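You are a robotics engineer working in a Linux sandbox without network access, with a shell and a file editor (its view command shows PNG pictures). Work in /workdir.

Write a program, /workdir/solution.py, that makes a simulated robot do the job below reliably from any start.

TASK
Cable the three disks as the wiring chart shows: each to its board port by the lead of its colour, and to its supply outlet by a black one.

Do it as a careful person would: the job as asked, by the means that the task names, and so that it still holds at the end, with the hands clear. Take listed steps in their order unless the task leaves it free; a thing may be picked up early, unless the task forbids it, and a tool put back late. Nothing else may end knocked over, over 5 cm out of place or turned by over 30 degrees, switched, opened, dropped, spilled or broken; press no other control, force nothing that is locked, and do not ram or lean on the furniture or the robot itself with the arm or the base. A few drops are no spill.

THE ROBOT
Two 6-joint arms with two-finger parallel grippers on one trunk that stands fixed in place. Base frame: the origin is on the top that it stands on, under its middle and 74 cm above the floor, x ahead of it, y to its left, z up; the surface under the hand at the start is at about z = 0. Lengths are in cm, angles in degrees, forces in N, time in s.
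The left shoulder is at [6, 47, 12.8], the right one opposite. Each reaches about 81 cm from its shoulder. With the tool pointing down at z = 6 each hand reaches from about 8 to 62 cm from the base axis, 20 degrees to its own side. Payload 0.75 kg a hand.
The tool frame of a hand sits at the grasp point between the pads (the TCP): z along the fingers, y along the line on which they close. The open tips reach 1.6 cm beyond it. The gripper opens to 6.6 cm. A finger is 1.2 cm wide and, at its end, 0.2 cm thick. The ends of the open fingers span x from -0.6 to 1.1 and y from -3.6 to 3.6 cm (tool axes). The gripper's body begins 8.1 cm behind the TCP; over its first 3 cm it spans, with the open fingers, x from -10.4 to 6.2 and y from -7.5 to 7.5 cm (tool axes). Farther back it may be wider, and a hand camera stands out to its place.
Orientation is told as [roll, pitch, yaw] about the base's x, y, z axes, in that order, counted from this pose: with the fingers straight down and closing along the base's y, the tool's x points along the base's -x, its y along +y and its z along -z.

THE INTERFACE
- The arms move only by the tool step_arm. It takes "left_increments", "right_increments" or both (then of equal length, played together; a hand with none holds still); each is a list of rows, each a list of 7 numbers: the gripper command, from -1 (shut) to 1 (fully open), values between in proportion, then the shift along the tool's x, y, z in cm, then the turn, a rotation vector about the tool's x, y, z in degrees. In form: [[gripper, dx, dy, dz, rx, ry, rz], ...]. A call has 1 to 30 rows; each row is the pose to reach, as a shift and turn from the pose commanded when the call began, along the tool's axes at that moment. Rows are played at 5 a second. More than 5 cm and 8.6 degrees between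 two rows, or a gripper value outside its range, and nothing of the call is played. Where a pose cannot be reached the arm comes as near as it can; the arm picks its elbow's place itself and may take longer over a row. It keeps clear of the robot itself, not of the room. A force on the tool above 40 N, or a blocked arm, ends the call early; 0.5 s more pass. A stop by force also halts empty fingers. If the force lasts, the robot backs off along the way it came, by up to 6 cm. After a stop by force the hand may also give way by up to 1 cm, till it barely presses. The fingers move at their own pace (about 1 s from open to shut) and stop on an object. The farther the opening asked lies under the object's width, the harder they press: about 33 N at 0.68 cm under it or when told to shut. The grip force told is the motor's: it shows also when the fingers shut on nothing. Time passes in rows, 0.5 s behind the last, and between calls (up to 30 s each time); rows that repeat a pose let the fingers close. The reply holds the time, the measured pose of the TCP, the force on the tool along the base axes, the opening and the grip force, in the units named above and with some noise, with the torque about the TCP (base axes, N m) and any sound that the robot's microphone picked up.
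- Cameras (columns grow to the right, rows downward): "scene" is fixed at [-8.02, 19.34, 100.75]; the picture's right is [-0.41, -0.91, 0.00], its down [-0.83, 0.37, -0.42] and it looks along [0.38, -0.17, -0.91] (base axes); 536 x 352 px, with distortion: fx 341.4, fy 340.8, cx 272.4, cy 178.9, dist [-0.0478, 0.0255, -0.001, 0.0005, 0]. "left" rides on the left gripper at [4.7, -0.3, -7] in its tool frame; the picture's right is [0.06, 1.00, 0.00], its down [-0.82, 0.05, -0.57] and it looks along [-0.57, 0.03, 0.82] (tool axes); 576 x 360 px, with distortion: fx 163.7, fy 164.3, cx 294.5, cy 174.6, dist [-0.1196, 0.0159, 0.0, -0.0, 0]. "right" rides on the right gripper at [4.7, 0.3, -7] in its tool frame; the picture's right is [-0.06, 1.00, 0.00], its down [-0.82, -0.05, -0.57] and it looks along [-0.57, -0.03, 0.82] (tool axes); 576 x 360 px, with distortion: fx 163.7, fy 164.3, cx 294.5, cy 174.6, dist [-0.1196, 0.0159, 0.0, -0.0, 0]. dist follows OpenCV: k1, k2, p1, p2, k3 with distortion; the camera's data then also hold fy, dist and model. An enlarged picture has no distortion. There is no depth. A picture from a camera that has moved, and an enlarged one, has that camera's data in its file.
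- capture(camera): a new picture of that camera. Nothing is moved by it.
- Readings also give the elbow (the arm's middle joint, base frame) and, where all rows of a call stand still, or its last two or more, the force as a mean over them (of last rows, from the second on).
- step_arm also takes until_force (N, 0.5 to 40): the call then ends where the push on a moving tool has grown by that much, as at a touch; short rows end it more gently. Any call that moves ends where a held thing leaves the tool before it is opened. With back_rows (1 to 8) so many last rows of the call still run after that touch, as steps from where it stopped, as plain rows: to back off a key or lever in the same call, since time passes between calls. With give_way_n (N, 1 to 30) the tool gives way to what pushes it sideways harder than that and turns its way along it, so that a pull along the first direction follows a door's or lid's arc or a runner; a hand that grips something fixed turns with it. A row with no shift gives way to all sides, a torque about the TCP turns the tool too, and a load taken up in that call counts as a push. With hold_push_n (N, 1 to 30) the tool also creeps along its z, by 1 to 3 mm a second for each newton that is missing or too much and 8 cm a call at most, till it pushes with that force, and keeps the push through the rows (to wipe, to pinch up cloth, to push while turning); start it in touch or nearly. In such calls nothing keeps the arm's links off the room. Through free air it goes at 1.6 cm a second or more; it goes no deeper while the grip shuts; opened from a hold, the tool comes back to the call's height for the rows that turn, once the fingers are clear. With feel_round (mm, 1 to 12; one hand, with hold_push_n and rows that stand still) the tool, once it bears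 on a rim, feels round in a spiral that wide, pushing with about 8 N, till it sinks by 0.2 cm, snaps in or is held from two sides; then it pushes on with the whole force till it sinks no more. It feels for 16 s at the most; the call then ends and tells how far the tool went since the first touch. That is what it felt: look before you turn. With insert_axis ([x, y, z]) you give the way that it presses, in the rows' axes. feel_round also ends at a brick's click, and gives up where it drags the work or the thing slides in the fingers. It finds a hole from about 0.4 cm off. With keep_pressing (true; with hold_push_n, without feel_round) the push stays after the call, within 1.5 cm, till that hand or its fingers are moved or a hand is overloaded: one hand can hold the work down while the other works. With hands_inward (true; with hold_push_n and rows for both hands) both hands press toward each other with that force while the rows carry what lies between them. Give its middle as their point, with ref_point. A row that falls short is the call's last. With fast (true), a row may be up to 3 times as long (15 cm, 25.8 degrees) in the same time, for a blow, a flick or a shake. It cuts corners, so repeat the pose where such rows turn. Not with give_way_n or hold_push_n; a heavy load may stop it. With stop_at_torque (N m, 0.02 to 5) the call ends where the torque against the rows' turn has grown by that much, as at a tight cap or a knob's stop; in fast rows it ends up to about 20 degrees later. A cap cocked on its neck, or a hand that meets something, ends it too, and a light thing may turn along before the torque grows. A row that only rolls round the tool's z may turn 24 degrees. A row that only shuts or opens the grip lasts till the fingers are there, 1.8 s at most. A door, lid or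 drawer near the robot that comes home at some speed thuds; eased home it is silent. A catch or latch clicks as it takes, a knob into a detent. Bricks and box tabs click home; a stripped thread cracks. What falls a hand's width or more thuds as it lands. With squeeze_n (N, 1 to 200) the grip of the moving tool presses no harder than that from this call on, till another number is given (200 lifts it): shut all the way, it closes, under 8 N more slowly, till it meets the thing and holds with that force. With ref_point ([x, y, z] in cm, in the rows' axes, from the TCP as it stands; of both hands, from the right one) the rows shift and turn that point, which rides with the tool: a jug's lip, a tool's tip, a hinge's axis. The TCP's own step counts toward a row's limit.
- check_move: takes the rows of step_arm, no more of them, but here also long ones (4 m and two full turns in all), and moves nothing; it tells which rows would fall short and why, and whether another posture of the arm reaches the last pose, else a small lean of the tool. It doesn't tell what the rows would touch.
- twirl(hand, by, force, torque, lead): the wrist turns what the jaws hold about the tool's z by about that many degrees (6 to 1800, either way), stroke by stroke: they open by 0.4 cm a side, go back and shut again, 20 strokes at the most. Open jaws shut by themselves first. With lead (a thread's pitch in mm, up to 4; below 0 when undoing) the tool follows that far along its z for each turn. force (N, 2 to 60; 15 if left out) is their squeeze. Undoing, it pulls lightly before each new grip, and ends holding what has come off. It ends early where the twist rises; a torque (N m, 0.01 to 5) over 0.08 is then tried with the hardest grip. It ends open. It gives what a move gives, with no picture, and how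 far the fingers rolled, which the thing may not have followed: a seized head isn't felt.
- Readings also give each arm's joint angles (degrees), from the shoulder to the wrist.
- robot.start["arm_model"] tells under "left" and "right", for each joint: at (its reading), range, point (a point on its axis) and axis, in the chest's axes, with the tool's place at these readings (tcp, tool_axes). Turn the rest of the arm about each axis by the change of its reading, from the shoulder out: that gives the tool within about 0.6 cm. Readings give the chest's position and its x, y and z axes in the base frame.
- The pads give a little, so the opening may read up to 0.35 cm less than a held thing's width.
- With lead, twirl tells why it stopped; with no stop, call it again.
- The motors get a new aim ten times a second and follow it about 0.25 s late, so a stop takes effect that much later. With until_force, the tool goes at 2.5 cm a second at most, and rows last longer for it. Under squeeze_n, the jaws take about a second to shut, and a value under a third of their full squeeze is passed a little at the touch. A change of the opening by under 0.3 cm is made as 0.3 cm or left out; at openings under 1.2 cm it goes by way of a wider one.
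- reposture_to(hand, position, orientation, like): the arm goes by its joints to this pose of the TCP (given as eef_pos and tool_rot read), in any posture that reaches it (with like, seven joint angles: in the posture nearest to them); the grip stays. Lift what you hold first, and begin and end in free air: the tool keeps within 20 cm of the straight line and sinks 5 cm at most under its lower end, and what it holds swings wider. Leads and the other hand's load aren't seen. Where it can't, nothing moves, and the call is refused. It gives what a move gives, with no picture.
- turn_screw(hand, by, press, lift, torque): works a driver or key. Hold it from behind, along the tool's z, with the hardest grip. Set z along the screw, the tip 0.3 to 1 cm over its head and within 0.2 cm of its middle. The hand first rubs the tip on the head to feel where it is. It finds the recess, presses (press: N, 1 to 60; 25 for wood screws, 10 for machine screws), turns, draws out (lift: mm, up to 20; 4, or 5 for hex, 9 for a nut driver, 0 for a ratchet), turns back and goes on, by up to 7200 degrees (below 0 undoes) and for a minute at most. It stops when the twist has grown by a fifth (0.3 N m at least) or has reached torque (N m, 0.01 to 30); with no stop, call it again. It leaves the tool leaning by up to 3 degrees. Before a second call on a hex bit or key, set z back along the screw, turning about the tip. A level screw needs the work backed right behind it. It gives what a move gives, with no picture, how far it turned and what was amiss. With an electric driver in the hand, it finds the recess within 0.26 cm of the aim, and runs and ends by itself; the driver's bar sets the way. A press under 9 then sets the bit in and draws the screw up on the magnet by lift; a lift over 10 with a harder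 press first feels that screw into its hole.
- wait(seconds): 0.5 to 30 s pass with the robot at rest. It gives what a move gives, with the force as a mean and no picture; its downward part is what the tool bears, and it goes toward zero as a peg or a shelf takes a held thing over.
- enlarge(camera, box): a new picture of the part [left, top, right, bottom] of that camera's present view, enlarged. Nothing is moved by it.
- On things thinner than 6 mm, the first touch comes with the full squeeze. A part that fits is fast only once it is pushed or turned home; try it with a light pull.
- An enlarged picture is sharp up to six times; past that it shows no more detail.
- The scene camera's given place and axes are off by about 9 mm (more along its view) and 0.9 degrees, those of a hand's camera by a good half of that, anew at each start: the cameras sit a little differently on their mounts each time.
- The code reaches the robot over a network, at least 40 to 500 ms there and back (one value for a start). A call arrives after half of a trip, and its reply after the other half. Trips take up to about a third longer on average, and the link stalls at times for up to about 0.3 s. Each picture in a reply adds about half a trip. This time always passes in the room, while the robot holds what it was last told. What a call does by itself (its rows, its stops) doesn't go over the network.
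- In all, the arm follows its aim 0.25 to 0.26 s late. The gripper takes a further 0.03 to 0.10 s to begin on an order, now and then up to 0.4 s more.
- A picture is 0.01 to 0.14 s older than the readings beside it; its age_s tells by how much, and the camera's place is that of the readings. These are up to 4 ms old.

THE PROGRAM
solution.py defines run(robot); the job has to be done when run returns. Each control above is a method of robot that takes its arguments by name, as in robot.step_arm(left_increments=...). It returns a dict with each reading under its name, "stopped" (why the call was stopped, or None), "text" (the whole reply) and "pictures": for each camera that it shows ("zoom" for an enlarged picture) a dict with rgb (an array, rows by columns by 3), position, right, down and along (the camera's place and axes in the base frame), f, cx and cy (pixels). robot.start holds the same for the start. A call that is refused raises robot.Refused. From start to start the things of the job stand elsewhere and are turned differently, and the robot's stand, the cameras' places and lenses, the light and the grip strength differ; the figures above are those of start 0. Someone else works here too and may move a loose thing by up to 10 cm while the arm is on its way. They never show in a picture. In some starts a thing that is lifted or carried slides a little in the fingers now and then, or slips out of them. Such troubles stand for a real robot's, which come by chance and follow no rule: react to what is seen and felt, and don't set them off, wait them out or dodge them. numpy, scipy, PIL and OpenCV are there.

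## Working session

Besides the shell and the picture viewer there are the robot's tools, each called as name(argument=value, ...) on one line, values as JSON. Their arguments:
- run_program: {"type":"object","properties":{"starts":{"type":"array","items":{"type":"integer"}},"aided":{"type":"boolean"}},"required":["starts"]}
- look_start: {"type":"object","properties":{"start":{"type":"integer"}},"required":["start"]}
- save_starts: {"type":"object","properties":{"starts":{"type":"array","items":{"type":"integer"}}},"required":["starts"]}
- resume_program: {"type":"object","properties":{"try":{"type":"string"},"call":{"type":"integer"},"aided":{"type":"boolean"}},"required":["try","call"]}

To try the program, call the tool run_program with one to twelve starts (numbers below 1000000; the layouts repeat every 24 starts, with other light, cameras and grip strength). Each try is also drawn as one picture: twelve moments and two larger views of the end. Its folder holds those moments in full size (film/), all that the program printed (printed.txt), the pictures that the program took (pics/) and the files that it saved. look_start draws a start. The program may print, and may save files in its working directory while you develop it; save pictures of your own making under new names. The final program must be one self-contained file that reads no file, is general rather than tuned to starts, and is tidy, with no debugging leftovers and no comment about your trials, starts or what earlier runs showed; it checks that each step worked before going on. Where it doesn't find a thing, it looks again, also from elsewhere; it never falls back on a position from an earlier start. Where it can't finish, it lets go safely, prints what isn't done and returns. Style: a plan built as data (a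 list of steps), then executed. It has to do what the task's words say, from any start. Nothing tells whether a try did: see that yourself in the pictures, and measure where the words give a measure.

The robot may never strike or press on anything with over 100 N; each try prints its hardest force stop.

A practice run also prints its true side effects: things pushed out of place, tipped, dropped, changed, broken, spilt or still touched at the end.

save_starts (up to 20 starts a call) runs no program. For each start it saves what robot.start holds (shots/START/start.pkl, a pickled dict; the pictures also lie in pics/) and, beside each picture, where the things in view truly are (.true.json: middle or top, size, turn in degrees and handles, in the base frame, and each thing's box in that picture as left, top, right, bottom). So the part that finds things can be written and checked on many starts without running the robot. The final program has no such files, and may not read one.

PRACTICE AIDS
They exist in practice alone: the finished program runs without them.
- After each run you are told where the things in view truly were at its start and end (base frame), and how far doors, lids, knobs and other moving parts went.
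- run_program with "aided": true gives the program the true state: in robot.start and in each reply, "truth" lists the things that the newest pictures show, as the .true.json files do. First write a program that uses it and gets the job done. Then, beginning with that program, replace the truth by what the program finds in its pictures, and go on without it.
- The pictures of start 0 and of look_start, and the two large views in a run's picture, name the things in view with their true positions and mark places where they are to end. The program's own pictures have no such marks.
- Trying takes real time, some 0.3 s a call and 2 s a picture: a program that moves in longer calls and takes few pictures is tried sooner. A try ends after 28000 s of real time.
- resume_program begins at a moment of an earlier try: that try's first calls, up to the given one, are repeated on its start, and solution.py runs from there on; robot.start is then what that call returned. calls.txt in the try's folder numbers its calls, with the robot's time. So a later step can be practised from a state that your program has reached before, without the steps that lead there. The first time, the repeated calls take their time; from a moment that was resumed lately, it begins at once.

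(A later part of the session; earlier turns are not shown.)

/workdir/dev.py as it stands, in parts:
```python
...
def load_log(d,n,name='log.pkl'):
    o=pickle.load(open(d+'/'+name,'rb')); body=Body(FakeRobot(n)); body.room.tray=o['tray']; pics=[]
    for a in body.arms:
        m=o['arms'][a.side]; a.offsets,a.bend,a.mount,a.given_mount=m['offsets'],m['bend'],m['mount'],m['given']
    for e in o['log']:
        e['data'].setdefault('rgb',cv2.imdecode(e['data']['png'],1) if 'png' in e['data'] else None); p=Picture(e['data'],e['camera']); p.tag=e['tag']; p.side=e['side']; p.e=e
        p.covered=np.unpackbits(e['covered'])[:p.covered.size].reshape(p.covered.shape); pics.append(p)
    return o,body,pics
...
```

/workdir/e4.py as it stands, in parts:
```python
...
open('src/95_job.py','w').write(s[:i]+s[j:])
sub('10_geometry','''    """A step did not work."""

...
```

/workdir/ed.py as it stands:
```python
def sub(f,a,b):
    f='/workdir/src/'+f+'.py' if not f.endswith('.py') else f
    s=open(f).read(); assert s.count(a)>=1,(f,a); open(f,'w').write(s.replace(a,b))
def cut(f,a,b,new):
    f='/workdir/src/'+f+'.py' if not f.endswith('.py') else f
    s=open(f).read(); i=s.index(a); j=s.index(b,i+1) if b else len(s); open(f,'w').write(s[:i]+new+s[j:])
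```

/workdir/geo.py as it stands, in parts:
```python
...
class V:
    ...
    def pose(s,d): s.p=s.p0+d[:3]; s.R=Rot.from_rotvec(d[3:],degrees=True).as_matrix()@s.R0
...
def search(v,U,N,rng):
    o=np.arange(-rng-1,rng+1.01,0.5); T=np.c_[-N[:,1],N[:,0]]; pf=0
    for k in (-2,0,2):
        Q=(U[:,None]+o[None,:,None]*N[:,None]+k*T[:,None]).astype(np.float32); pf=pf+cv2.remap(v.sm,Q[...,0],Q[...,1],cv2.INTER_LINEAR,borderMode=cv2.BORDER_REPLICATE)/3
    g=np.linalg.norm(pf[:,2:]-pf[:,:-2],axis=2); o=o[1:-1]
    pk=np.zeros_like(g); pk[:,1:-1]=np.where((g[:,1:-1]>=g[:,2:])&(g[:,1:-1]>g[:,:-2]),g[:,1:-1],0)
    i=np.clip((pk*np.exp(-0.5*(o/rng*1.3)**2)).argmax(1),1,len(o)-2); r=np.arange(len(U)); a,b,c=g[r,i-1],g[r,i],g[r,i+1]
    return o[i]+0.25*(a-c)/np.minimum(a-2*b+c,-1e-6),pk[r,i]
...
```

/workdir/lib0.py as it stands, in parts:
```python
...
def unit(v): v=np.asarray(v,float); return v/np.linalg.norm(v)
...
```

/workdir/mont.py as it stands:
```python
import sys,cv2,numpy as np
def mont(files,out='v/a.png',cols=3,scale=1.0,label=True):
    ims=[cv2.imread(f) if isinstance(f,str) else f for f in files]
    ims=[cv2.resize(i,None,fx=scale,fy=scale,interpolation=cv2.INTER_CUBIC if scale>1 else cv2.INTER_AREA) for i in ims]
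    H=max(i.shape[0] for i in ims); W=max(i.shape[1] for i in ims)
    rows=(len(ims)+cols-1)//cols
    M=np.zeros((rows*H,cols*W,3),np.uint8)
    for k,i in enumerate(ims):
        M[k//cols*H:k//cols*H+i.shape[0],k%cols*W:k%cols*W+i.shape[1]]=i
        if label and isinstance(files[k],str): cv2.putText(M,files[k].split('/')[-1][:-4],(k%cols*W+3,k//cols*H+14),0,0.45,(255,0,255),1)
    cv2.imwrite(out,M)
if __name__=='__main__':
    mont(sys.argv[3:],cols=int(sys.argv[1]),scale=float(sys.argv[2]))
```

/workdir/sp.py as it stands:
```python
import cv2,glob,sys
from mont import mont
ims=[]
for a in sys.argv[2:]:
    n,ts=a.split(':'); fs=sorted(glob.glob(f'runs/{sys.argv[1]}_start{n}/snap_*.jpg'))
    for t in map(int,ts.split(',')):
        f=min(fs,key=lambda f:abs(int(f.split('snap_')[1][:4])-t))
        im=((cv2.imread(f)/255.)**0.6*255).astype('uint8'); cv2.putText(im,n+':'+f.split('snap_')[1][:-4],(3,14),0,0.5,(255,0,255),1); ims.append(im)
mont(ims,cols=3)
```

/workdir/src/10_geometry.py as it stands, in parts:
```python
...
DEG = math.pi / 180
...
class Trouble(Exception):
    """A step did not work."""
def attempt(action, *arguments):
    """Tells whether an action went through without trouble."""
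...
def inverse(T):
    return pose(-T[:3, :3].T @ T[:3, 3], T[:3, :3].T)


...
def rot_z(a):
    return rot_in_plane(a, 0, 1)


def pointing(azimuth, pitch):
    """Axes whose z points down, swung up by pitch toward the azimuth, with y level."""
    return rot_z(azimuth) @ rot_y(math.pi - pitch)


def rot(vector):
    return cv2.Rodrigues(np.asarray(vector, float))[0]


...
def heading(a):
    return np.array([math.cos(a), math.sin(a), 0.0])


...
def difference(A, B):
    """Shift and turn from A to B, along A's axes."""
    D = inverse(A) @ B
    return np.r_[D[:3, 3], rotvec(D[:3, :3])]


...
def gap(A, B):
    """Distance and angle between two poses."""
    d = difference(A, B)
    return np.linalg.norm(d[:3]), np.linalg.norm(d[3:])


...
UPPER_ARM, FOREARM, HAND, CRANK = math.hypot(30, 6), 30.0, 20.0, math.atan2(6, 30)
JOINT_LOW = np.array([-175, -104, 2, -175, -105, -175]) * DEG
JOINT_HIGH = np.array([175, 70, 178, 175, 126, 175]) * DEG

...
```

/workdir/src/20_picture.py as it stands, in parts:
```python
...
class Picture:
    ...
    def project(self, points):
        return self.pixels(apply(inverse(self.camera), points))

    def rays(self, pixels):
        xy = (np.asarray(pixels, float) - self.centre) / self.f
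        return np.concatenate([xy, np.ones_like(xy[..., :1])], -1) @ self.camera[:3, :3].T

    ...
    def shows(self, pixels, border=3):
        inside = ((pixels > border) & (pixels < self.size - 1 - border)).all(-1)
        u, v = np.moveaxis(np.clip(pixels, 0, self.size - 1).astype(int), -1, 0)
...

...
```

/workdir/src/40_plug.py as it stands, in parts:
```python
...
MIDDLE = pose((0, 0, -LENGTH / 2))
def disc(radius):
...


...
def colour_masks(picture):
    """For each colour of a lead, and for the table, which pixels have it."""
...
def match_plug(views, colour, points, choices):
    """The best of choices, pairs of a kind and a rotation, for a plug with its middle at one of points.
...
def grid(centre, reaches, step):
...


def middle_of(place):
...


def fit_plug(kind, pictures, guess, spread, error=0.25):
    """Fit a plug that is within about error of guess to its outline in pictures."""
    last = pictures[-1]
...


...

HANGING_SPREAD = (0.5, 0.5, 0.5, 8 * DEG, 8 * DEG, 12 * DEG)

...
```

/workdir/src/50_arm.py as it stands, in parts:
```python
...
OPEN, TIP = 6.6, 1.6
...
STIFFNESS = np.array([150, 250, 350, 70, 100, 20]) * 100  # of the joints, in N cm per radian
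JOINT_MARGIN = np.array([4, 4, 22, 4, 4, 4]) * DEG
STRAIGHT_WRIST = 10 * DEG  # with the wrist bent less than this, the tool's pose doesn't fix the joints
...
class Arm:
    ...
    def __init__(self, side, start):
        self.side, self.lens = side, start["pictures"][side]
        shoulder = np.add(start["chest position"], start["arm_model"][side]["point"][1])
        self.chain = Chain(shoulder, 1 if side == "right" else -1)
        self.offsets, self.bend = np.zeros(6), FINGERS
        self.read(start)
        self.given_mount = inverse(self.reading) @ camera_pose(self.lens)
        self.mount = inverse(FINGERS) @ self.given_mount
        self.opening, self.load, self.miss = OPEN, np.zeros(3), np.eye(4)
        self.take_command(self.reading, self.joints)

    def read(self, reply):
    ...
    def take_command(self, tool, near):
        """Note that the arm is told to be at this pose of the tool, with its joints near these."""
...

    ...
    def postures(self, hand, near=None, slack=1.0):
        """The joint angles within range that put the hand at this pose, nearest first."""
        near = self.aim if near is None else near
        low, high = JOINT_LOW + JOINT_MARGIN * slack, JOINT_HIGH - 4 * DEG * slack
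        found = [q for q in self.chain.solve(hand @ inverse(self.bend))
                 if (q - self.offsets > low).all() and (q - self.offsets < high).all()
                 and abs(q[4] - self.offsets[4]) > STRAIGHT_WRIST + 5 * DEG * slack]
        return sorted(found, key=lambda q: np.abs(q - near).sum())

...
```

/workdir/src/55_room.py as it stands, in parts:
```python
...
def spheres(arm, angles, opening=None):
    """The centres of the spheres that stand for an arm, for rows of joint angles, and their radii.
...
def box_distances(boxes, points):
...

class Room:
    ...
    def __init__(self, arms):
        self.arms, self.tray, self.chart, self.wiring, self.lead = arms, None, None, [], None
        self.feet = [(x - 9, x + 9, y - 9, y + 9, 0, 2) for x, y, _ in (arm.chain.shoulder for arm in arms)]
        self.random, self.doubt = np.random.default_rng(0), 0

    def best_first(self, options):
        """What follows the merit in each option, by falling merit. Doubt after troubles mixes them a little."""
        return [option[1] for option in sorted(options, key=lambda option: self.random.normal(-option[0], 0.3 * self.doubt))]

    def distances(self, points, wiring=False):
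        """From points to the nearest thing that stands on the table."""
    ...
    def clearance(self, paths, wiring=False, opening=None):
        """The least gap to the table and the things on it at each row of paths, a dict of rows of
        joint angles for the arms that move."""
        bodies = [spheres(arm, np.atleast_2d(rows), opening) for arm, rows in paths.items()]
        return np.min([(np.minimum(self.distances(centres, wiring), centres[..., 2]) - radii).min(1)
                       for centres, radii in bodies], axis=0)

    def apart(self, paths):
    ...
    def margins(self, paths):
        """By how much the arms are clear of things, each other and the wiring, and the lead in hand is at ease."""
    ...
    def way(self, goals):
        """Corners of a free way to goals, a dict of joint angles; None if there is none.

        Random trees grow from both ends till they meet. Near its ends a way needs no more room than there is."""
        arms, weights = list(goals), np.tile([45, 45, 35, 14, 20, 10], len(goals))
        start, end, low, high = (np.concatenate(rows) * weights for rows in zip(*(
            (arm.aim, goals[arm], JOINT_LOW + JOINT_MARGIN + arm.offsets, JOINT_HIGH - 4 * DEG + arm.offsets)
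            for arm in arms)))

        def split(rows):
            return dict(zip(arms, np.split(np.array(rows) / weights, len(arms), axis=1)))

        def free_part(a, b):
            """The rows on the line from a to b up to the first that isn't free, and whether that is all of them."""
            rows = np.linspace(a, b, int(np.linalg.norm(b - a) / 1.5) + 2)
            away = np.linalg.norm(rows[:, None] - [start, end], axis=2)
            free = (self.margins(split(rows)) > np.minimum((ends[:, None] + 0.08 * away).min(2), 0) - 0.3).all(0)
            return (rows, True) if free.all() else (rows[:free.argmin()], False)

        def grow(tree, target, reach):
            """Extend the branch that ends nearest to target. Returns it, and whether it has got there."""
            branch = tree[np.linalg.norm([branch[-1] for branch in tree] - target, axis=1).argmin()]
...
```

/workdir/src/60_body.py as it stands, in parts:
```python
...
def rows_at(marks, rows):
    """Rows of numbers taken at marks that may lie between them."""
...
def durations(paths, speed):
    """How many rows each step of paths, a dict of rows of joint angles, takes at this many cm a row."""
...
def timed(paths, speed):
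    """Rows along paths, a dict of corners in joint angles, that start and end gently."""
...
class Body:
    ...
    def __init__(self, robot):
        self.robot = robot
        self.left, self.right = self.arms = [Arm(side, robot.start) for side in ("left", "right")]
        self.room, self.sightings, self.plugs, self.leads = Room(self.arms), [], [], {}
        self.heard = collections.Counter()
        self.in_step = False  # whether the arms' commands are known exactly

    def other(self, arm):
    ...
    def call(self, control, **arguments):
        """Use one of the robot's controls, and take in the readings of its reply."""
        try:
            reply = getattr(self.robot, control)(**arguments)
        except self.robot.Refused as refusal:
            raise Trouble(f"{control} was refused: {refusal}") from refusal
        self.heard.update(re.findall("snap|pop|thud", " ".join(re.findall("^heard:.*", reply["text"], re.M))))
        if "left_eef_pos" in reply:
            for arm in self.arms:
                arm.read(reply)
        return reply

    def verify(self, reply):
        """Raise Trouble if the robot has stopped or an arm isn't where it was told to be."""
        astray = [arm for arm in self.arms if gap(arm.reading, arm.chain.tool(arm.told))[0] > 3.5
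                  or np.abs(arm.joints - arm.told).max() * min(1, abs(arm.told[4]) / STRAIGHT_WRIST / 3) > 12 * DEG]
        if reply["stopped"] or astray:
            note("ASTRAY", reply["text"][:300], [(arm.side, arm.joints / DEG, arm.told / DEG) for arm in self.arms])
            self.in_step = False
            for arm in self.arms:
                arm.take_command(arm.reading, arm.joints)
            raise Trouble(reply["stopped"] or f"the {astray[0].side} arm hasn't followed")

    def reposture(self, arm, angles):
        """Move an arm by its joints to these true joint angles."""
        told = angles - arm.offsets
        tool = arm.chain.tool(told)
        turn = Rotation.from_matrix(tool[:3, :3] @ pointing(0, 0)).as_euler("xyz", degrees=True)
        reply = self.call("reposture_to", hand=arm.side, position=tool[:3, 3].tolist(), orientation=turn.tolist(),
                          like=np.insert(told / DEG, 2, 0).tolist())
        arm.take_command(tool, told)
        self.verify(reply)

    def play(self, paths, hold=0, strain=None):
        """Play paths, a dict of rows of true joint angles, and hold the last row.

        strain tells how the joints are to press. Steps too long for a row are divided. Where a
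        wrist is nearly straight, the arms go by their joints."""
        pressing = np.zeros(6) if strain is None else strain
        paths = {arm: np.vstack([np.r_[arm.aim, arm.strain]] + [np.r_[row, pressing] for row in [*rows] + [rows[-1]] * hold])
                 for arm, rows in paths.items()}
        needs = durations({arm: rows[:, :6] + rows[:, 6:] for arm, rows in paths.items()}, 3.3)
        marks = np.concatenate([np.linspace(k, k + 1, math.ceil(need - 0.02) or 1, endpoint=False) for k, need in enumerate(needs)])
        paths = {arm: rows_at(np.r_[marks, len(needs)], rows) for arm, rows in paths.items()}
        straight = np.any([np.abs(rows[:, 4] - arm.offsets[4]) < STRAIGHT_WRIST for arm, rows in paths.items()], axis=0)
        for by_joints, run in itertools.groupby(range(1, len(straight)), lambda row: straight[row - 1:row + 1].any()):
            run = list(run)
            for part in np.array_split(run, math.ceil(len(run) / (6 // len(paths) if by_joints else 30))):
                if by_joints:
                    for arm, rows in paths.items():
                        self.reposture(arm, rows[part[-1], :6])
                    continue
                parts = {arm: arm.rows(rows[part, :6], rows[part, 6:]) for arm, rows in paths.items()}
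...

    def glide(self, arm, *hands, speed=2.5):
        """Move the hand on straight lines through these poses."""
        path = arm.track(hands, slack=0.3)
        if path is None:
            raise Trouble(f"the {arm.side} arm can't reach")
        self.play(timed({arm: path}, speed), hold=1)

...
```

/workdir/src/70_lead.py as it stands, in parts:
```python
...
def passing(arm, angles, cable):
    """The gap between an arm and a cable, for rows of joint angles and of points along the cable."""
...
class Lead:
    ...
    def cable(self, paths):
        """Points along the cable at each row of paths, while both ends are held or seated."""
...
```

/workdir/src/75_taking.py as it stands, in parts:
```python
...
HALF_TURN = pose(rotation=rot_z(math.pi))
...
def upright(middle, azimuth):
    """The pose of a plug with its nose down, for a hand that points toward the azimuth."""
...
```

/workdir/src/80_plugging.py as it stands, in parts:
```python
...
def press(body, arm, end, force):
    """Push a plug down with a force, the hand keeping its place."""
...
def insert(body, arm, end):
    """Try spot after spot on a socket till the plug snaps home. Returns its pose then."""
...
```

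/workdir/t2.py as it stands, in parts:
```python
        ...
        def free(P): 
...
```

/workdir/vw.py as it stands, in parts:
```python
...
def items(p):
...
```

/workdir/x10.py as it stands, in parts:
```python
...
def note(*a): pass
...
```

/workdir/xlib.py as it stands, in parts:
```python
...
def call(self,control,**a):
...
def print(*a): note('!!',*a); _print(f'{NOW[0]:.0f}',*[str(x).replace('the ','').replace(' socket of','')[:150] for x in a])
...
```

```bash
cd /workdir && python3 - <<'E'
import re,glob,collections
for f in sorted(glob.glob('runs/030*/notes.txt')):
    cur=''; out=[]
    for l in open(f):
        m=re.search(r'PLUG_IN (\w)\w+ (?:the )?(\w)\w+.* (\d) \d+ t=',l)
        if m: cur=m.group(2)+m.group(3)
        m=re.search(r' socket (0\.\d+|1\.0)',l)
        if m: out.append(f'{cur}:{m.group(1)[1:]}')
    print(f[14:-10],' '.join(out))
E
ls runs/030_start17 | tr '\n' ' ' | cut -c1-900; cd /workdir; python3 sp.py 030 17:1338,1365 3:1150,1882 5:1000,1331
```

```text
0 d2:.89 b2:.64 d3:.89 b3:.63 p3:.91 s3:.81 s2:.72 p2:.84 p1:.86 s1:.74 d1:.87 b1:.74
1 d2:.94 b2:.63 p3:.97 s3:.88 p2:.77 p1:.91 s1:.71 d1:.93 b1:.67
10 d2:.91 b2:.65 d3:.97 b3:.67 p3:.94 s3:.77 p2:.88 p1:.95 s1:.75 d1:.92 b1:.65
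12 d2:.92 b2:.64 d3:.94 b3:.65 p3:.95 p3:.95 s3:.75 p2:.89 s2:.77 p1:.92 s1:.71 d1:.87 b1:.64
14 d2:.9 b2:.62 d3:.95 b3:.63 p3:.91 s3:.75 p2:.86 s2:.73 p1:.84 s1:.69 d1:.82
16 d2:.89 b2:.71 d3:.9 p3:.93 s3:.8 p2:.86 s2:.77 p1:.86 s1:.74 s1:.73 b1:.73 d1:.74
17 d2:.92 b2:.64 d3:.91 b3:.65 p3:.94 s3:.79 p2:.89 s2:.77 s2:.84 p1:.88 s1:.2 s1:.19 s1:.19 s1:.22 s1:.2 d1:.22 d1:.19 d1:.19 d1:.17 d1:.18 d1:.18
2 d2:.93 b2:.66 d3:.96 b3:.71 p3:.95 s3:.82 p2:.87 s2:.83 d1:.88 d1:.86 d1:.86 b1:.69
21 d2:.9 b2:.7 d3:.95 b3:.7 p3:.92 s3:.71 s2:.63 s2:.68 p2:.86 d1:.85 b1:.59
3 d2:.92 b2:.65 d3:.93 b3:.62 p3:.95 s3:.77 p2:.86 s2:.73 d1:.92 b1:.66
5 d2:.9 b2:.65 d3:.93 b3:.68 p3:.88 s3:.79 p2:.88 d1:.89 b1:.78
9 d2:.91 b2:.66 d3:.93 b3:.74 p3:.92 s3:.8 p2:.83 p1:.8 s1:.77 d1:.87 b1:.67
calls.txt film.png notes.txt printed.txt snap_0148_pick.jpg snap_0186_take.jpg snap_0245_plug_in.jpg snap_0280_plug_in.jpg snap_0332_pick.jpg snap_0373_take.jpg snap_0430_plug_in.jpg snap_0478_plug_in.jpg snap_0524_pick.jpg snap_0561_hand_over.jpg snap_0595_take.jpg snap_0644_plug_in.jpg snap_0681_hand_over.jpg snap_0720_plug_in.jpg snap_0758_pick.jpg snap_0798_hand_over.jpg snap_0831_take.jpg snap_0881_plug_in.jpg snap_0896_hand_over.jpg snap_0949_hand_over.jpg snap_1007_plug_in.jpg snap_1044_hand_over.jpg snap_1082_hand_over.jpg snap_1122_hand_over.jpg snap_1159_hand_over.jpg snap_1240_pick.jpg snap_1280_take.jpg snap_1338_plug_in.jpg snap_1365_plug_in.jpg snap_1380_plug_in.jpg snap_1395_plug_in.jpg snap_1410_plug_in.jpg snap_1420_plug_in.jpg snap_1486_pick.jpg snap_1522_take.jpg snap_1547_plug_in.jpg snap_1558_plug_in.jpg snap_1568_plug_in.jpg snap_1578_plug_in.jpg snap_1588_plug_in.j
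```

View /workdir/v/a.png

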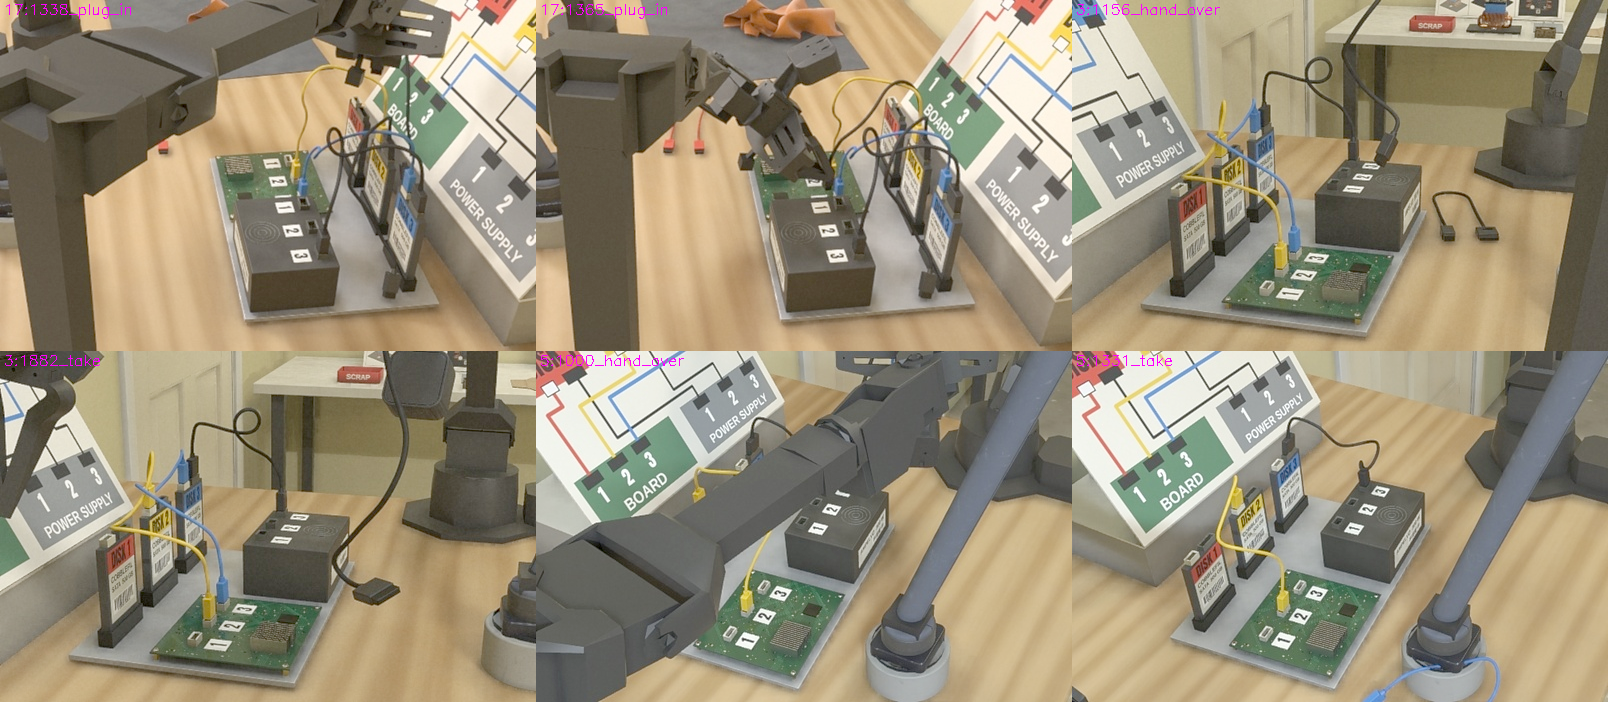

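```bash
cd /workdir && grep TRUTH runs/030_start17/notes.txt | sed -n '24,29p' | cut -c1-260; grep -E "heard|!!" runs/030_start17/notes.txt | sed -n 1,14p | cut -c1-220
```

```text
1122/507/109 TRUTH red:-17,23,0.4 red:-13,22,0.4 bla:9,-12,12.8 bla:-2,-14,8.9 yel:9,2,12.8 yel:-0,8,3.4 bla:9,-2,12.8 bla:-9,-8,19.7 blu:9,-9,12.8 blu:-0,4,3.4
1159/520/112 TRUTH red:-17,23,0.4 red:-13,22,0.4 bla:9,-12,12.8 bla:-2,-14,8.9 yel:9,2,12.8 yel:-0,8,3.4 bla:9,-2,12.8 bla:-9,-8,19.6 blu:9,-9,12.8 blu:-0,4,3.4
1240/552/117 TRUTH red:-17,23,0.4 red:-13,22,0.4 bla:9,-12,12.8 bla:-2,-14,8.9 yel:9,2,12.8 yel:-0,8,3.4 bla:9,-2,12.8 bla:6,-15,2.5 blu:9,-9,12.8 blu:-0,4,3.4
1280/570/123 TRUTH red:-17,23,0.4 red:-13,22,0.4 bla:9,-12,12.8 bla:-2,-14,8.9 yel:9,2,12.8 yel:-0,8,3.4 bla:9,-2,12.8 bla:6,-15,2.5 blu:9,-9,12.8 blu:-0,4,3.4
1338/594/125 TRUTH red:-17,23,0.4 red:-13,22,0.4 bla:9,-15,12.8 bla:-2,-15,8.9 yel:11,-1,12.8 yel:3,7,3.4 bla:10,-4,12.8 bla:6,-17,2.5 blu:9,-11,12.8 blu:2,2,3.4
1365/608/128 TRUTH red:-17,23,0.4 red:-13,22,0.4 bla:9,-15,12.8 bla:-2,-15,8.9 yel:11,-1,12.8 yel:3,7,3.4 bla:10,-4,12.8 bla:6,-17,2.5 blu:9,-11,12.8 blu:2,2,3.4
234/102/33 heard: snap plug_in
269/119/35 heard: snap plug_in
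421/185/46 heard: snap plug_in
467/204/48 heard: snap plug_in
627/281/65 heard: snap plug_in
710/318/71 heard: snap plug_in
863/391/86 heard: snap plug_in
896/402/87 !! the black lead from the power socket of disk 2 to supply outlet 2: the right arm can't reach the plug
1007/466/100 !! the black lead from the power socket of disk 2 to supply outlet 2: the plug has slid in the fingers
1044/480/103 !! the black lead from the power socket of disk 2 to supply outlet 2: the plug isn't where it was
1082/493/106 !! the black lead from the power socket of disk 2 to supply outlet 2: the plug isn't where it was
1122/506/109 !! the black lead from the power socket of disk 2 to supply outlet 2: the plug isn't where it was
1159/519/112 !! the black lead from the power socket of disk 2 to supply outlet 2: the plug isn't where it was
1187/529/113 !! heard: thud hand_over
```

```bash
cd /workdir && python3 - <<'E'
import re,glob,numpy as np,collections
np.set_printoptions(precision=2,suppress=True,linewidth=200)
A=collections.defaultdict(list)
def vec(l): return [float(x) for x in re.search(r'\[(.*?)\]',l).group(1).split()]
for f in sorted(glob.glob('runs/030*/notes.txt')):
    cur=''
    for l in open(f):
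        m=re.search(r'\d ([A-Z_]{4,}) (left|right)',l)
        if m: cur=m.group(1)+m.group(2)[0]
        if 'against giver' in l: A['giver '+cur].append(vec(l))
        if 'at grasp' in l: A['grasp '+cur].append(vec(l))
        m=re.search(r' (hold [\d.]+|close in|hanging) ([\d.]+) \[',l)
        if m: A['share '+m.group(1)[:4]+' '+cur[:-1]].append(float(m.group(2)))
for k,v in sorted(A.items()):
    v=np.array(v)
    if v.ndim>1: print(k,len(v),v.mean(0),v.std(0),np.abs(v).max(0)[:3])
    else: print(k,len(v),np.sort(v)[:12],np.percentile(v,[25,50]))
E
```

```text
giver HAND_OVERl 45 [-0.06 -0.05  0.01 -0.1   0.41  0.21] [0.3  0.17 0.48 0.61 3.14 0.49] [1.33 0.47 1.65]
giver HAND_OVERr 33 [-0.09  0.1   0.21 -0.01  0.52 -0.19] [0.33 0.15 0.6  0.88 4.83 0.76] [1.37 0.38 2.26]
grasp HAND_OVERl 45 [-0.   -0.01  0.03 -0.02  0.   -0.01] [0.13 0.08 0.14 0.2  0.26 0.26] [0.4  0.2  0.47]
grasp HAND_OVERr 33 [-0.02 -0.03  0.02 -0.01 -0.01 -0.03] [0.12 0.09 0.07 0.2  0.23 0.22] [0.45 0.21 0.15]
grasp PICKl 35 [ 0.02  0.01 -0.06 -0.05  0.01 -0.04] [0.12 0.09 0.11 0.21 0.25 0.23] [0.4  0.2  0.62]
grasp PICKr 37 [ 0.    0.04 -0.12 -0.06 -0.03 -0.06] [0.13 0.1  0.07 0.19 0.22 0.3 ] [0.43 0.35 0.33]
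grasp TAKEl 11 [ 0.03 -0.01 -0.    0.05  0.01 -0.03] [0.11 0.06 0.07 0.23 0.2  0.35] [0.25 0.1  0.14]
grasp TAKEr 66 [ 0.08  0.01  0.03 -0.04  0.07  0.07] [0.16 0.1  0.08 0.22 0.23 0.25] [0.48 0.24 0.25]
grasp UNPLUGr 8 [ 0.03  0.05 -0.13 -0.02  0.03 -0.13] [0.2  0.13 0.11 0.31 0.29 0.3 ] [0.52 0.35 0.31]
share clos HAND_OVER 254 [0.18 0.2  0.22 0.25 0.31 0.32 0.32 0.34 0.38 0.4  0.43 0.44] [0.79 0.89]
share clos PICK 172 [0.78 0.79 0.79 0.8  0.81 0.81 0.82 0.82 0.83 0.84 0.84 0.85] [0.93 0.95]
share clos TAKE 180 [0.25 0.27 0.68 0.71 0.79 0.8  0.81 0.82 0.83 0.83 0.84 0.85] [0.91 0.95]
share clos UNPLUG 28 [0.42 0.44 0.44 0.45 0.45 0.45 0.47 0.47 0.47 0.47 0.48 0.48] [0.47 0.48]
share hang TAKE 227 [0.   0.02 0.02 0.03 0.03 0.04 0.04 0.05 0.07 0.07 0.07 0.07] [0.14 0.23]
share hold HAND_OVER 191 [0.18 0.18 0.23 0.26 0.26 0.26 0.26 0.27 0.27 0.31 0.31 0.34] [0.7  0.91]
share hold LET_GO 3 [0.38 0.38 1.  ] [0.38 0.38]
share hold PICK 72 [0.75 0.89 0.92 0.92 0.94 0.94 0.94 0.94 0.95 0.95 0.95 0.95] [0.96 0.99]
share hold PLUG_IN 198 [0.34 0.38 0.45 0.5  0.51 0.53 0.57 0.64 0.65 0.65 0.69 0.76] [0.92 0.98]
share hold TAKE 116 [0.   0.   0.33 0.33 0.46 0.65 0.69 0.7  0.76 0.78 0.83 0.85] [0.95 0.98]
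share hold UNPLUG 5 [0.97 0.98 1.   1.   1.  ] [0.98 1.  ]
```

```bash
cd /workdir && python3 - <<'E'
import re,glob,numpy as np,collections
np.set_printoptions(precision=1,suppress=True,linewidth=200)
def vecs(l): return [np.array([float(x) for x in g.split()]) for g in re.findall(r'\[(.*?)\]',l)]
G=[]
for f in sorted(glob.glob('runs/030*/notes.txt')):
    out=[]; prev=''; cur=''
    for l in open(f):
        m=re.search(r'\d ([A-Z_]{4,}) (left|right)',l)
        if m: prev,cur=cur,m.group(1)
        if ' meeting ' in l: out.append([prev[:2].lower(),0,0,None,None])
        m=re.search(r' hanging (-?[\d.]+) \[',l)
        if m:
            o=out[-1]; o[1]+=1
            if float(m.group(1))>=o[2]: v=vecs(l); o[2:]=float(m.group(1)),np.abs(v[0]).max(),np.degrees(np.arccos(min(1,-v[1][2])))
        if 'against giver' in l: G.append(vecs(l)[0])
    print(f[14:-10],' '.join(f'{o[0]}{o[1]}:{o[2]:.1f}/{o[3]:.0f}/{o[4]:.0f}'.replace('0.','.') for o in out if o[3] is not None))
G=np.array(G); np.set_printoptions(precision=2); print(np.percentile(G,[5,25,50,75,95],axis=0))
E
```

```text
0 pi1:.6/3/0 pi1:.8/1/0 ha1:.6/6/14 ha1:.5/5/16 ha1:.7/3/11 pi1:.5/3/14 ta1:.7/1/0
1 pi1:.4/1/0 ha1:.5/3/14 ha1:.5/3/14 pi3:.2/2/23 ta3:.2/3/8 ta5:.3/3/14 pi1:.7/0/8
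10 pi1:.6/1/0 pi1:.7/1/0 ha1:.7/3/14 ha1:.7/3/14 ha5:.2/5/46 ta1:.2/5/26 pi1:.6/2/14 pi1:.7/2/0
12 pi1:.6/2/0 pi1:.7/2/0 ha1:.8/5/14 ha3:.5/5/14 pi7:.2/4/8 ta7:.3/2/14 pi1:.5/2/0
14 pi1:.5/1/8 pi1:.5/1/0 ha3:.5/3/11 pi1:.7/3/14 pi1:.5/3/14 ha1:.8/1/0
16 pi1:.6/1/0 ha1:.6/1/0 ha1:.5/1/0 pi1:.6/3/0 ha1:.6/1/11 ha3:.2/7/39 ta5:.1/5/23 ta5:.1/7/30 ta5:.1/6/35 ta7:.1/7/28 ha3:.5/3/14 ha3:.5/3/14 ha3:.3/3/14 ha1:.7/1/0 ha1:.5/1/34
17 pi1:.5/2/0 pi1:.5/1/0 ha1:.6/3/14 ha1:.5/3/14 pi1:.6/3/14 pi1:.5/1/0
2 pi1:.6/2/0 pi1:.7/2/0 ta1:.7/2/0 ha1:.6/3/14 ha1:.6/3/14 ha1:.6/3/14 pi1:.6/1/0
21 pi1:.6/2/0 pi1:.6/2/0 pi1:.7/2/0 ha3:.5/3/14 ha5:.4/3/16 ha3:.5/3/40 ha1:.6/1/40 ha7:.4/3/14 ta1:.5/2/14 le5:.3/4/40 ta3:.2/4/14 ta3:.3/4/36 ta5:.3/4/43 pi1:.5/1/0
3 pi1:.6/2/8 pi1:.6/0/11 pi1:.7/1/0 pi1:.7/0/0 ha1:.5/3/14 ha1:.5/3/14 ha5:.3/6/24 ta5:.2/5/41 ta5:.3/5/39 ha5:.1/6/11 pi3:.5/3/14 le5:.2/6/34 ta5:.2/4/27 ta5:.2/6/40 ta5:.2/5/28 pi1:.7/2/0
5 pi1:.7/1/0 pi1:.8/1/0 ha1:.5/5/14 ha1:.6/3/14 ha3:.3/5/33 ta3:.3/2/32 ta1:.3/1/26 ha1:.6/1/14 pi1:.7/1/0
9 pi1:.5/1/0 pi1:.6/1/0 ha1:.6/3/14 ha1:.4/2/11 ta1:.8/2/14 pi1:.6/2/0 pi1:.7/1/0
[[-0.55 -0.32 -0.5  -1.05 -4.64 -1.18]
 [-0.2  -0.1  -0.1  -0.38 -1.3  -0.26]
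 [-0.06  0.02 -0.   -0.1   0.79  0.13]
 [ 0.08  0.13  0.16  0.27  1.84  0.42]
 [ 0.33  0.26  1.5   1.08  6.8   1.04]]
```

```bash
cd /workdir && export OMP_NUM_THREADS=1 && cat > e8.py <<'E'
from ed import *
cut('40_plug','HANGING_SPREAD = ',None,'''def cables_on_table(picture, colour, centre, size, free):
    """Points of cables in a window on the table, each with the cable's azimuth there."""
    step = 0.1
    plane, cells = pose((*centre[:2], 0.25)), (np.array(size) / step).astype(int)
    flat, shown = picture.flat(colour_masks(picture)[colour], plane, cells, step)
    mask = ((flat > 0.5) & shown).astype(np.uint8)
    thick = cv2.dilate(cv2.erode(mask, disc(5)), disc(20))
    points = (np.argwhere(cv2.erode(mask, disc(1)) > thick)[:, ::-1] - (cells - 1) / 2) * step + centre[:2]
    found = []
    for point in points[np.unique((points / 2.5).round(), axis=0, return_index=True)[1]]:
        near = points[np.linalg.norm(points - point, axis=1) < 1.5]
        middle = np.r_[near.mean(0), 0.25]
        _, extents, directions = np.linalg.svd((near - middle[:2]) / math.sqrt(len(near)), full_matrices=False)
        if extents[0] > 0.7 and extents[-1] < 0.2 and free(middle):
            found.append((middle, math.atan2(directions[0, 1], directions[0, 0])))
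    return found


HANGING_SPREAD = (0.5, 0.5, 0.5, 8 * DEG, 8 * DEG, 12 * DEG)
# How a plug may be turned at the end of a bent and twisted cable.
BENDS = [rot(heading(side) * tilt * DEG) @ rot_z(twist * DEG) for tilt, count in ((0, 1), (22, 6), (44, 11), (66, 15), (88, 16))
         for side in np.arange(count) * 2 * math.pi / count for twist in range(-60, 91, 30)]


def blob(views, colour, points):
    """Of points, the one at which all views show a patch of a plug's size in this colour."""
    values = []
    for picture, masks in views:
        scale = picture.f / np.linalg.norm(points.mean(0) - picture.camera[:3, 3])
        inner, outer = (cv2.GaussianBlur(masks[colour], (0, 0), size * scale) for size in (0.45, 1.8))
        pixels = picture.project(points)
        u, v = np.clip(pixels, 0, picture.size - 1).astype(int).T
        values.append(np.where(picture.shows(pixels), (inner - outer)[v, u], 0))
    return points[(np.min(values, axis=0) + np.mean(values, axis=0)).argmax()]


def hanging_plug(pictures, colour, kind, guess, reach):
    """The score and the pose of a plug that hangs within reach of guess, from pictures from unlike sides."""
    def match(points, R, turns):
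        return match_plug(views, colour, points, [(kind, R @ turn) for turn in turns])

    def small_turns(*angles):
        return [rot(np.array(turn) * DEG) for turn in itertools.product(*angles)]

    views, space = [(picture, colour_masks(picture)) for picture in pictures], grid(middle_of(guess), [reach] * 3, reach / 25)
    centres = blob(views, colour, space), middle_of(match(space, guess[:3, :3], small_turns((-18, 0, 18), (-18, 0, 18), [0]))[2])
    _, _, place = max((match(grid(centre, [0.9] * 3, 0.18), guess[:3, :3], BENDS) for centre in centres), key=lambda fit: fit[0])
    score, _, place = match(grid(middle_of(place), [0.6] * 3, 0.12), place[:3, :3], small_turns((-9, 0, 9), (-9, 0, 9), (-12, 0, 12)))
    fits = [fit_plug(kind, pictures, place @ MIDDLE @ pose(rotation=turn) @ inverse(MIDDLE), HANGING_SPREAD, 0.3)
            for turn in small_turns((-7, 7), (-10, 10), (-22, 0, 22))]
    place, share = fit_plug(kind, pictures, max(fits, key=lambda fit: fit[1])[0], HANGING_SPREAD, 0.15)
    return score * share, place
''')
E
python3 e8.py; cat > t32.py <<'E'
from dev import *
import dev
old={}; exec(''.join(open(f).read() for f in sorted(glob.glob('/workdir/src_030/[0-4][0-9]_*.py'))),old)
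K={'data':'DATA','wide':'WIDE','thick':'THICK'}; ims=[]
for d in sorted(glob.glob('runs/02[45]*/log.pkl'))[int(sys.argv[1])::2]:
    n=int(d.split('start')[1].split('/')[0]); o,body,pics=load_log(d[:-8],n)
    for i in range(1,len(pics)-3):
        a,b,c=pics[i-1:i+2]
        if a.tag==b.tag==c.tag=='take' and 'kind' not in a.e and 'kind' not in b.e and 'kind' in c.e:
            e=pics[i+2].e if 'kind' in pics[i+2].e else c.e; ref=e['place']; col=e['colour']; m=middle_of(ref)
            eye=a.camera[:3,3]; ray=unit(a.rays(a.size/2)); g=upright(eye+23*ray,math.atan2(*(m-(eye+b.camera[:3,3])/2)[1::-1]))
            t=time.time(); s,p=hanging_plug([a,b],col,dev.__dict__[K[e['kind']]],g,9.0); t=time.time()-t
            s0,p0=old['hanging_plug']([a,b],col,old[K[e['kind']]],g,6.0)
            def err(p):
                p=min((p,p@HALF_TURN),key=lambda p:gap(p,ref)[1]); return f'{np.linalg.norm(middle_of(p)-m):.1f} {(difference(ref,p)[3:]/DEG).round()}'
            print(d[5:-8],col[:3],e['kind'],f'new {s:.2f} {err(p)} old {s0:.2f} {err(p0)} {t:.1f}s')
E
(timeout 250 python3 t32.py 0 > s1.txt 2>&1 &  timeout 250 python3 t32.py 1 > s2.txt 2>&1; wait); cat s1.txt s2.txt
```

```text
024_start12 yel data new 0.49 34.3 [ -14. -153.    3.] old 0.48 34.3 [ -13. -153.    2.] 2.1s
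024_start12 yel data new 0.53 0.2 [-0. 11.  0.] old 0.51 0.2 [ 0. 11.  1.] 2.1s
025_start1 yel data new 0.56 0.1 [ 2. -0.  1.] old 0.51 0.1 [1. 0. 1.] 2.0s
025_start1 bla wide new 0.60 0.0 [ 1. -1.  0.] old 0.47 0.0 [ 1. -1.  0.] 2.0s
025_start1 bla thick new 0.33 30.2 [-144.   46.    2.] old 0.37 30.0 [-149.   38.   -3.] 2.0s
025_start1 bla wide new 0.19 0.6 [-25. -46. -10.] old 0.26 0.2 [-0. -2.  1.] 2.1s
025_start2 yel data new 0.53 0.1 [ 0. -1. -0.] old 0.51 0.1 [ 0. -1. -0.] 2.1s
025_start4 yel data new 0.57 0.4 [-0.  6. -3.] old 0.56 0.4 [-1.  7. -5.] 2.0s
025_start4 bla wide new 0.76 0.1 [-0. -1. -0.] old 0.72 0.1 [-0. -1. -0.] 2.0s
025_start7 yel data new 0.41 0.3 [ 2. 12.  5.] old 0.48 0.2 [5. 7. 7.] 2.1s
025_start7 bla wide new 0.48 0.2 [ 2. -3.  2.] old 0.47 0.2 [ 2. -3.  2.] 2.0s
024_start9 yel data new 0.48 0.4 [-1.  6. -5.] old 0.46 0.4 [-1.  6. -6.] 2.1s
025_start12 yel data new 0.40 0.2 [ 5. 20.  9.] old 0.36 0.2 [ 4. 18. 13.] 2.0s
025_start12 bla wide new 0.71 0.1 [ 0. -1. -0.] old 0.64 0.1 [ 0. -1. -0.] 2.0s
025_start3 yel data new 0.62 0.2 [-0. 11. -0.] old 0.59 0.2 [-0. 11. -0.] 2.0s
025_start3 bla wide new 0.66 11.7 [-13. -91.   9.] old 0.52 0.2 [ 1. -3. -4.] 2.0s
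025_start6 yel data new 0.57 32.8 [  -4. -122.    6.] old 0.60 32.8 [  -4. -127.    7.] 2.0s
025_start6 yel data new 0.58 0.1 [-1.  9.  1.] old 0.49 0.1 [-1.  9.  0.] 2.0s
025_start6 bla thick new 0.49 0.5 [ 1. -9. -2.] old 0.39 0.5 [ 1. -9. -2.] 2.0s
025_start8 yel data new 0.66 0.3 [0. 4. 2.] old 0.63 0.3 [0. 4. 2.] 2.0s
025_start8 bla wide new 0.26 0.1 [-78.  -7.  27.] old 0.44 0.2 [-1. -2. -0.] 2.1s
```

```bash
cd /workdir && export OMP_NUM_THREADS=1 && cat > e8.py <<'E'
from ed import *
cut('40_plug','def hanging_plug(',None,'''def hanging_plug(pictures, colour, kind, guess, space):
    """The score and the pose of a plug that hangs at one of the points of space, from pictures from unlike sides."""
    def match(points, R, turns):
        return match_plug(views, colour, points, [(kind, R @ turn) for turn in turns])[::2]

    def small_turns(*angles):
        return [rot(np.array(turn) * DEG) for turn in itertools.product(*angles)]

    def refined(place):
        score, place = match(grid(middle_of(place), [0.8] * 3, 0.16), place[:3, :3], small_turns((-10, 0, 10), (-10, 0, 10), [0]))
        fits = [fit_plug(kind, pictures, place @ MIDDLE @ pose(rotation=turn) @ inverse(MIDDLE), HANGING_SPREAD, 0.3)
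                for turn in small_turns((-7, 7), (-8, 8), (-22, 0, 22))]
        place, share = fit_plug(kind, pictures, max(fits, key=lambda fit: fit[1])[0], HANGING_SPREAD, 0.15)
        return score * share, place

    views, R = [(picture, colour_masks(picture)) for picture in pictures], guess[:3, :3]
    found = [refined(match(space, R, small_turns((-18, 0, 18), (-18, 0, 18), [0]))[1])]
    if found[0][0] < 0.45:
        found += [refined(match(grid(centre, [0.9] * 3, 0.18), R, turns)[1])
                  for centre in (middle_of(found[0][1]), blob(views, colour, space)) for turns in np.split(BENDS, [42, 108])]
    return max(found, key=lambda fit: fit[0])
''')
sub('40_plug','''BENDS = [rot(heading(side) * tilt * DEG) @ rot_z(twist * DEG) for tilt, count in ((0, 1), (22, 6), (44, 11), (66, 15), (88, 16))
         for side in np.arange(count) * 2 * math.pi / count for twist in range(-60, 91, 30)]''','''BENDS = np.array([rot(heading(2 * math.pi * side / count) * tilt * DEG) @ rot_z(twist * DEG)
                  for tilt, count in ((0, 1), (22, 6), (44, 11), (66, 15), (88, 16))
                  for side in range(count) for twist in range(-60, 91, 30)])''')

# ---- motion layer
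sub('10_geometry','[-175, -104, 2, -175, -105, -175]','[-175, -104, 32, -175, -89, -175]')
sub('10_geometry','[175, 70, 178, 175, 126, 175]','[175, 70, 158, 175, 126, 175]')
sub('10_geometry','JOINT_LOW = ','# The ranges within which an arm follows its rows freely.\nJOINT_LOW = ')
sub('50_arm','JOINT_MARGIN = np.array([4, 4, 22, 4, 4, 4]) * DEG','JOINT_MARGIN = 4 * DEG')
sub('50_arm','JOINT_HIGH - 4 * DEG * slack','JOINT_HIGH - JOINT_MARGIN * slack')
sub('50_arm','''        self.opening, self.load, self.miss = OPEN, np.zeros(3), np.eye(4)
''','''        self.opening, self.load, self.miss = OPEN, np.zeros(3), np.eye(4)
        self.in_step = False  # whether the arm's command is known exactly
''')
sub('55_room','JOINT_HIGH - 4 * DEG + arm.offsets','JOINT_HIGH - JOINT_MARGIN + arm.offsets')
sub('55_room','''        self.feet = [(x - 9, x + 9, y - 9, y + 9, 0, 2) for x, y, _ in (arm.chain.shoulder for arm in arms)]
''','''        self.feet, self.posts = ([(x - r, x + r, y - r, y + r, 0, top) for r, top in sizes for x, y, _ in (
            arm.chain.shoulder for arm in arms)] for sizes in ([(9, 2)], [(6, 17), (3, 90)]))
''')
sub('55_room','''        return [option[1] for option in sorted(options, key=lambda option: self.random.normal(-option[0], 0.3 * self.doubt))]''',
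'''        return [option[1] for option in sorted(options, key=lambda option: self.vaguely(-option[0]))]''')
sub('55_room','''    def best_first(self, options):
        """What follows the merit in each option, by falling merit. Doubt after troubles mixes them a little."""''','''    def vaguely(self, value):
        """A cost or merit, blurred after troubles so that other choices get their turn."""
        return self.random.normal(value, 0.3 * min(self.doubt, 3))

    def best_first(self, options):
        """What follows the merit in each option, by falling merit."""''')
sub('55_room','''        bodies = [spheres(arm, np.atleast_2d(rows), opening) for arm, rows in paths.items()]
        return np.min([(np.minimum(self.distances(centres, wiring), centres[..., 2]) - radii).min(1)
                       for centres, radii in bodies], axis=0)
''','''        gaps = []
        for arm, rows in paths.items():
            centres, radii = spheres(arm, np.atleast_2d(rows), opening)
            gaps += [(np.minimum(self.distances(centres, wiring), centres[..., 2]) - radii).min(1),
                     (box_distances(self.posts, centres[:, :-10]) - radii[:-10]).min(1)]
        return np.min(gaps, axis=0)
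''')
sub('55_room','''            free = (self.margins(split(rows)) > np.minimum((ends[:, None] + 0.08 * away).min(2), 0) - 0.3).all(0)
''','''            free = (self.margins(split(rows)) > np.minimum((ends[:, None] + 0.08 * away).min(2), 0) - 0.3).all(0)
            for arm, angles in split(rows).items():
                turns = np.abs(angles[-1] - angles[0])
                free &= (np.abs(angles[:, 4] - arm.offsets[4]) > STRAIGHT_WRIST) | (turns[4] >= 0.5 * turns.max())
''')
sub('55_room','''Near its ends a way needs no more room than there is."""''','''Near its ends a way needs no more room than
        there is. A wrist may be straight only in passing."""''')
sub('60_body','''        self.heard = collections.Counter()
        self.in_step = False  # whether the arms' commands are known exactly
''','''        self.heard, self.time, self.cables = collections.Counter(), 0.0, []
''')
sub('60_body','''        if "left_eef_pos" in reply:
''','''        if "left_eef_pos" in reply:
            self.time = reply["t"]
''')
cut('60_body','    def verify(','    def glide(','''    def verify(self, reply):
        """Raise Trouble if the robot has stopped or an arm isn't where it was told to be."""
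        astray = [arm for arm in self.arms if gap(arm.reading, arm.chain.tool(arm.told))[0] > 5.5
                  or np.abs(arm.joints - arm.told).max() > 18 * DEG]
        if reply["stopped"] or astray:
            note("ASTRAY", [(arm.side[0], (arm.told / DEG).round(), ((arm.joints - arm.told) / DEG).round()) for arm in self.arms])
            for arm in self.arms:
                arm.take_command(arm.reading, arm.joints)
                arm.in_step = False
            raise Trouble(reply["stopped"] or f"the {astray[0].side} arm hasn't followed")

    def get_in_step(self, arm):
        """Command an arm's present aim outright, so that later rows count from a known pose."""
        tool = arm.chain.tool(arm.told)
        turn = Rotation.from_matrix(tool[:3, :3] @ pointing(0, 0)).as_euler("xyz", degrees=True)
        reply = self.call("reposture_to", hand=arm.side, position=tool[:3, 3].tolist(), orientation=turn.tolist(),
                          like=np.insert(arm.told / DEG, 2, 0).tolist())
        arm.take_command(tool, arm.told)
        arm.in_step = True
        self.verify(reply)

    def play(self, paths, hold=0, strain=None):
        """Play paths, a dict of rows of true joint angles, and hold the last row.

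        strain tells how the joints are to press. Steps too long for a row are divided."""
        pressing = np.zeros(6) if strain is None else strain
        paths = {arm: np.vstack([np.r_[arm.aim, arm.strain]] + [np.r_[row, pressing] for row in [*rows] + [rows[-1]] * hold])
                 for arm, rows in paths.items()}
        needs = durations({arm: rows[:, :6] + rows[:, 6:] for arm, rows in paths.items()}, 3.3)
        marks = np.concatenate([np.linspace(k + 1, k, math.ceil(need - 0.02) or 1, endpoint=False)[::-1] for k, need in enumerate(needs)])
        for part in np.array_split(marks, math.ceil(len(marks) / 30)):
            parts = {arm: arm.rows(*np.split(rows_at(part, rows), 2, axis=1)) for arm, rows in paths.items()}
            reply = self.call("step_arm", **{f"{arm.side}_increments": rows for arm, (rows, _) in parts.items()})
            for arm, (_, state) in parts.items():
                arm.told, arm.lead, arm.strain, arm.command = state
            self.verify(reply)

    def travel(self, *choices):
        """Take arms round whatever is in the way to the first of these goals that they can get to.

        A goal is a dict of joint angles."""
        for goals in choices:
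            if all(arm.in_step and np.allclose(arm.aim, angles) for arm, angles in goals.items()):
                return goals
            corners = self.room.way(goals)
            if corners is not None:
                self.play(timed(corners, 2.5 if any(arm.opening == 0 for arm in goals) else 3.2), hold=1)
                for arm in goals:
                    if not arm.in_step or np.abs(arm.joints - arm.told).max() > 4 * DEG:
                        attempt(self.get_in_step, arm)
                return goals
        raise Trouble("there is no free way for the arm")

''')
E
python3 e8.py; sed -i 's/dev.__dict__\[K\[e\[.kind.\]\]\],g,9.0)/dev.__dict__[K[e["kind"]]],g,(lambda s:s[s[:,2]>3])(grid(middle_of(g),[9]*3,.33)))/' t32.py
(timeout 250 python3 t32.py 0 > s1.txt 2>&1 &  timeout 250 python3 t32.py 1 > s2.txt 2>&1; wait); cat s1.txt s2.txt | grep -v "yel"
```

```text
025_start1 bla wide new 0.50 0.0 [ 1. -1.  0.] old 0.47 0.0 [ 1. -1.  0.] 0.5s
025_start1 bla thick new 0.38 29.8 [-138.   63.    4.] old 0.37 30.0 [-149.   38.   -3.] 3.2s
025_start1 bla wide new 0.29 0.4 [ -2.  -2. -24.] old 0.26 0.2 [-0. -2.  1.] 3.1s
025_start4 bla wide new 0.74 0.1 [-0. -1. -0.] old 0.72 0.1 [-0. -1. -0.] 0.5s
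025_start7 bla wide new 0.44 0.2 [ 2. -3.  1.] old 0.47 0.2 [ 2. -3.  2.] 3.2s
025_start12 bla wide new 0.61 0.1 [ 0. -1. -0.] old 0.64 0.1 [ 0. -1. -0.] 0.5s
025_start3 bla wide new 0.49 0.2 [ 1. -3. -4.] old 0.52 0.2 [ 1. -3. -4.] 0.5s
025_start6 bla thick new 0.45 0.5 [ 1. -9. -2.] old 0.39 0.5 [ 1. -9. -2.] 3.2s
025_start8 bla wide new 0.44 0.2 [-1. -2.  0.] old 0.44 0.2 [-1. -2. -0.] 3.3s
```

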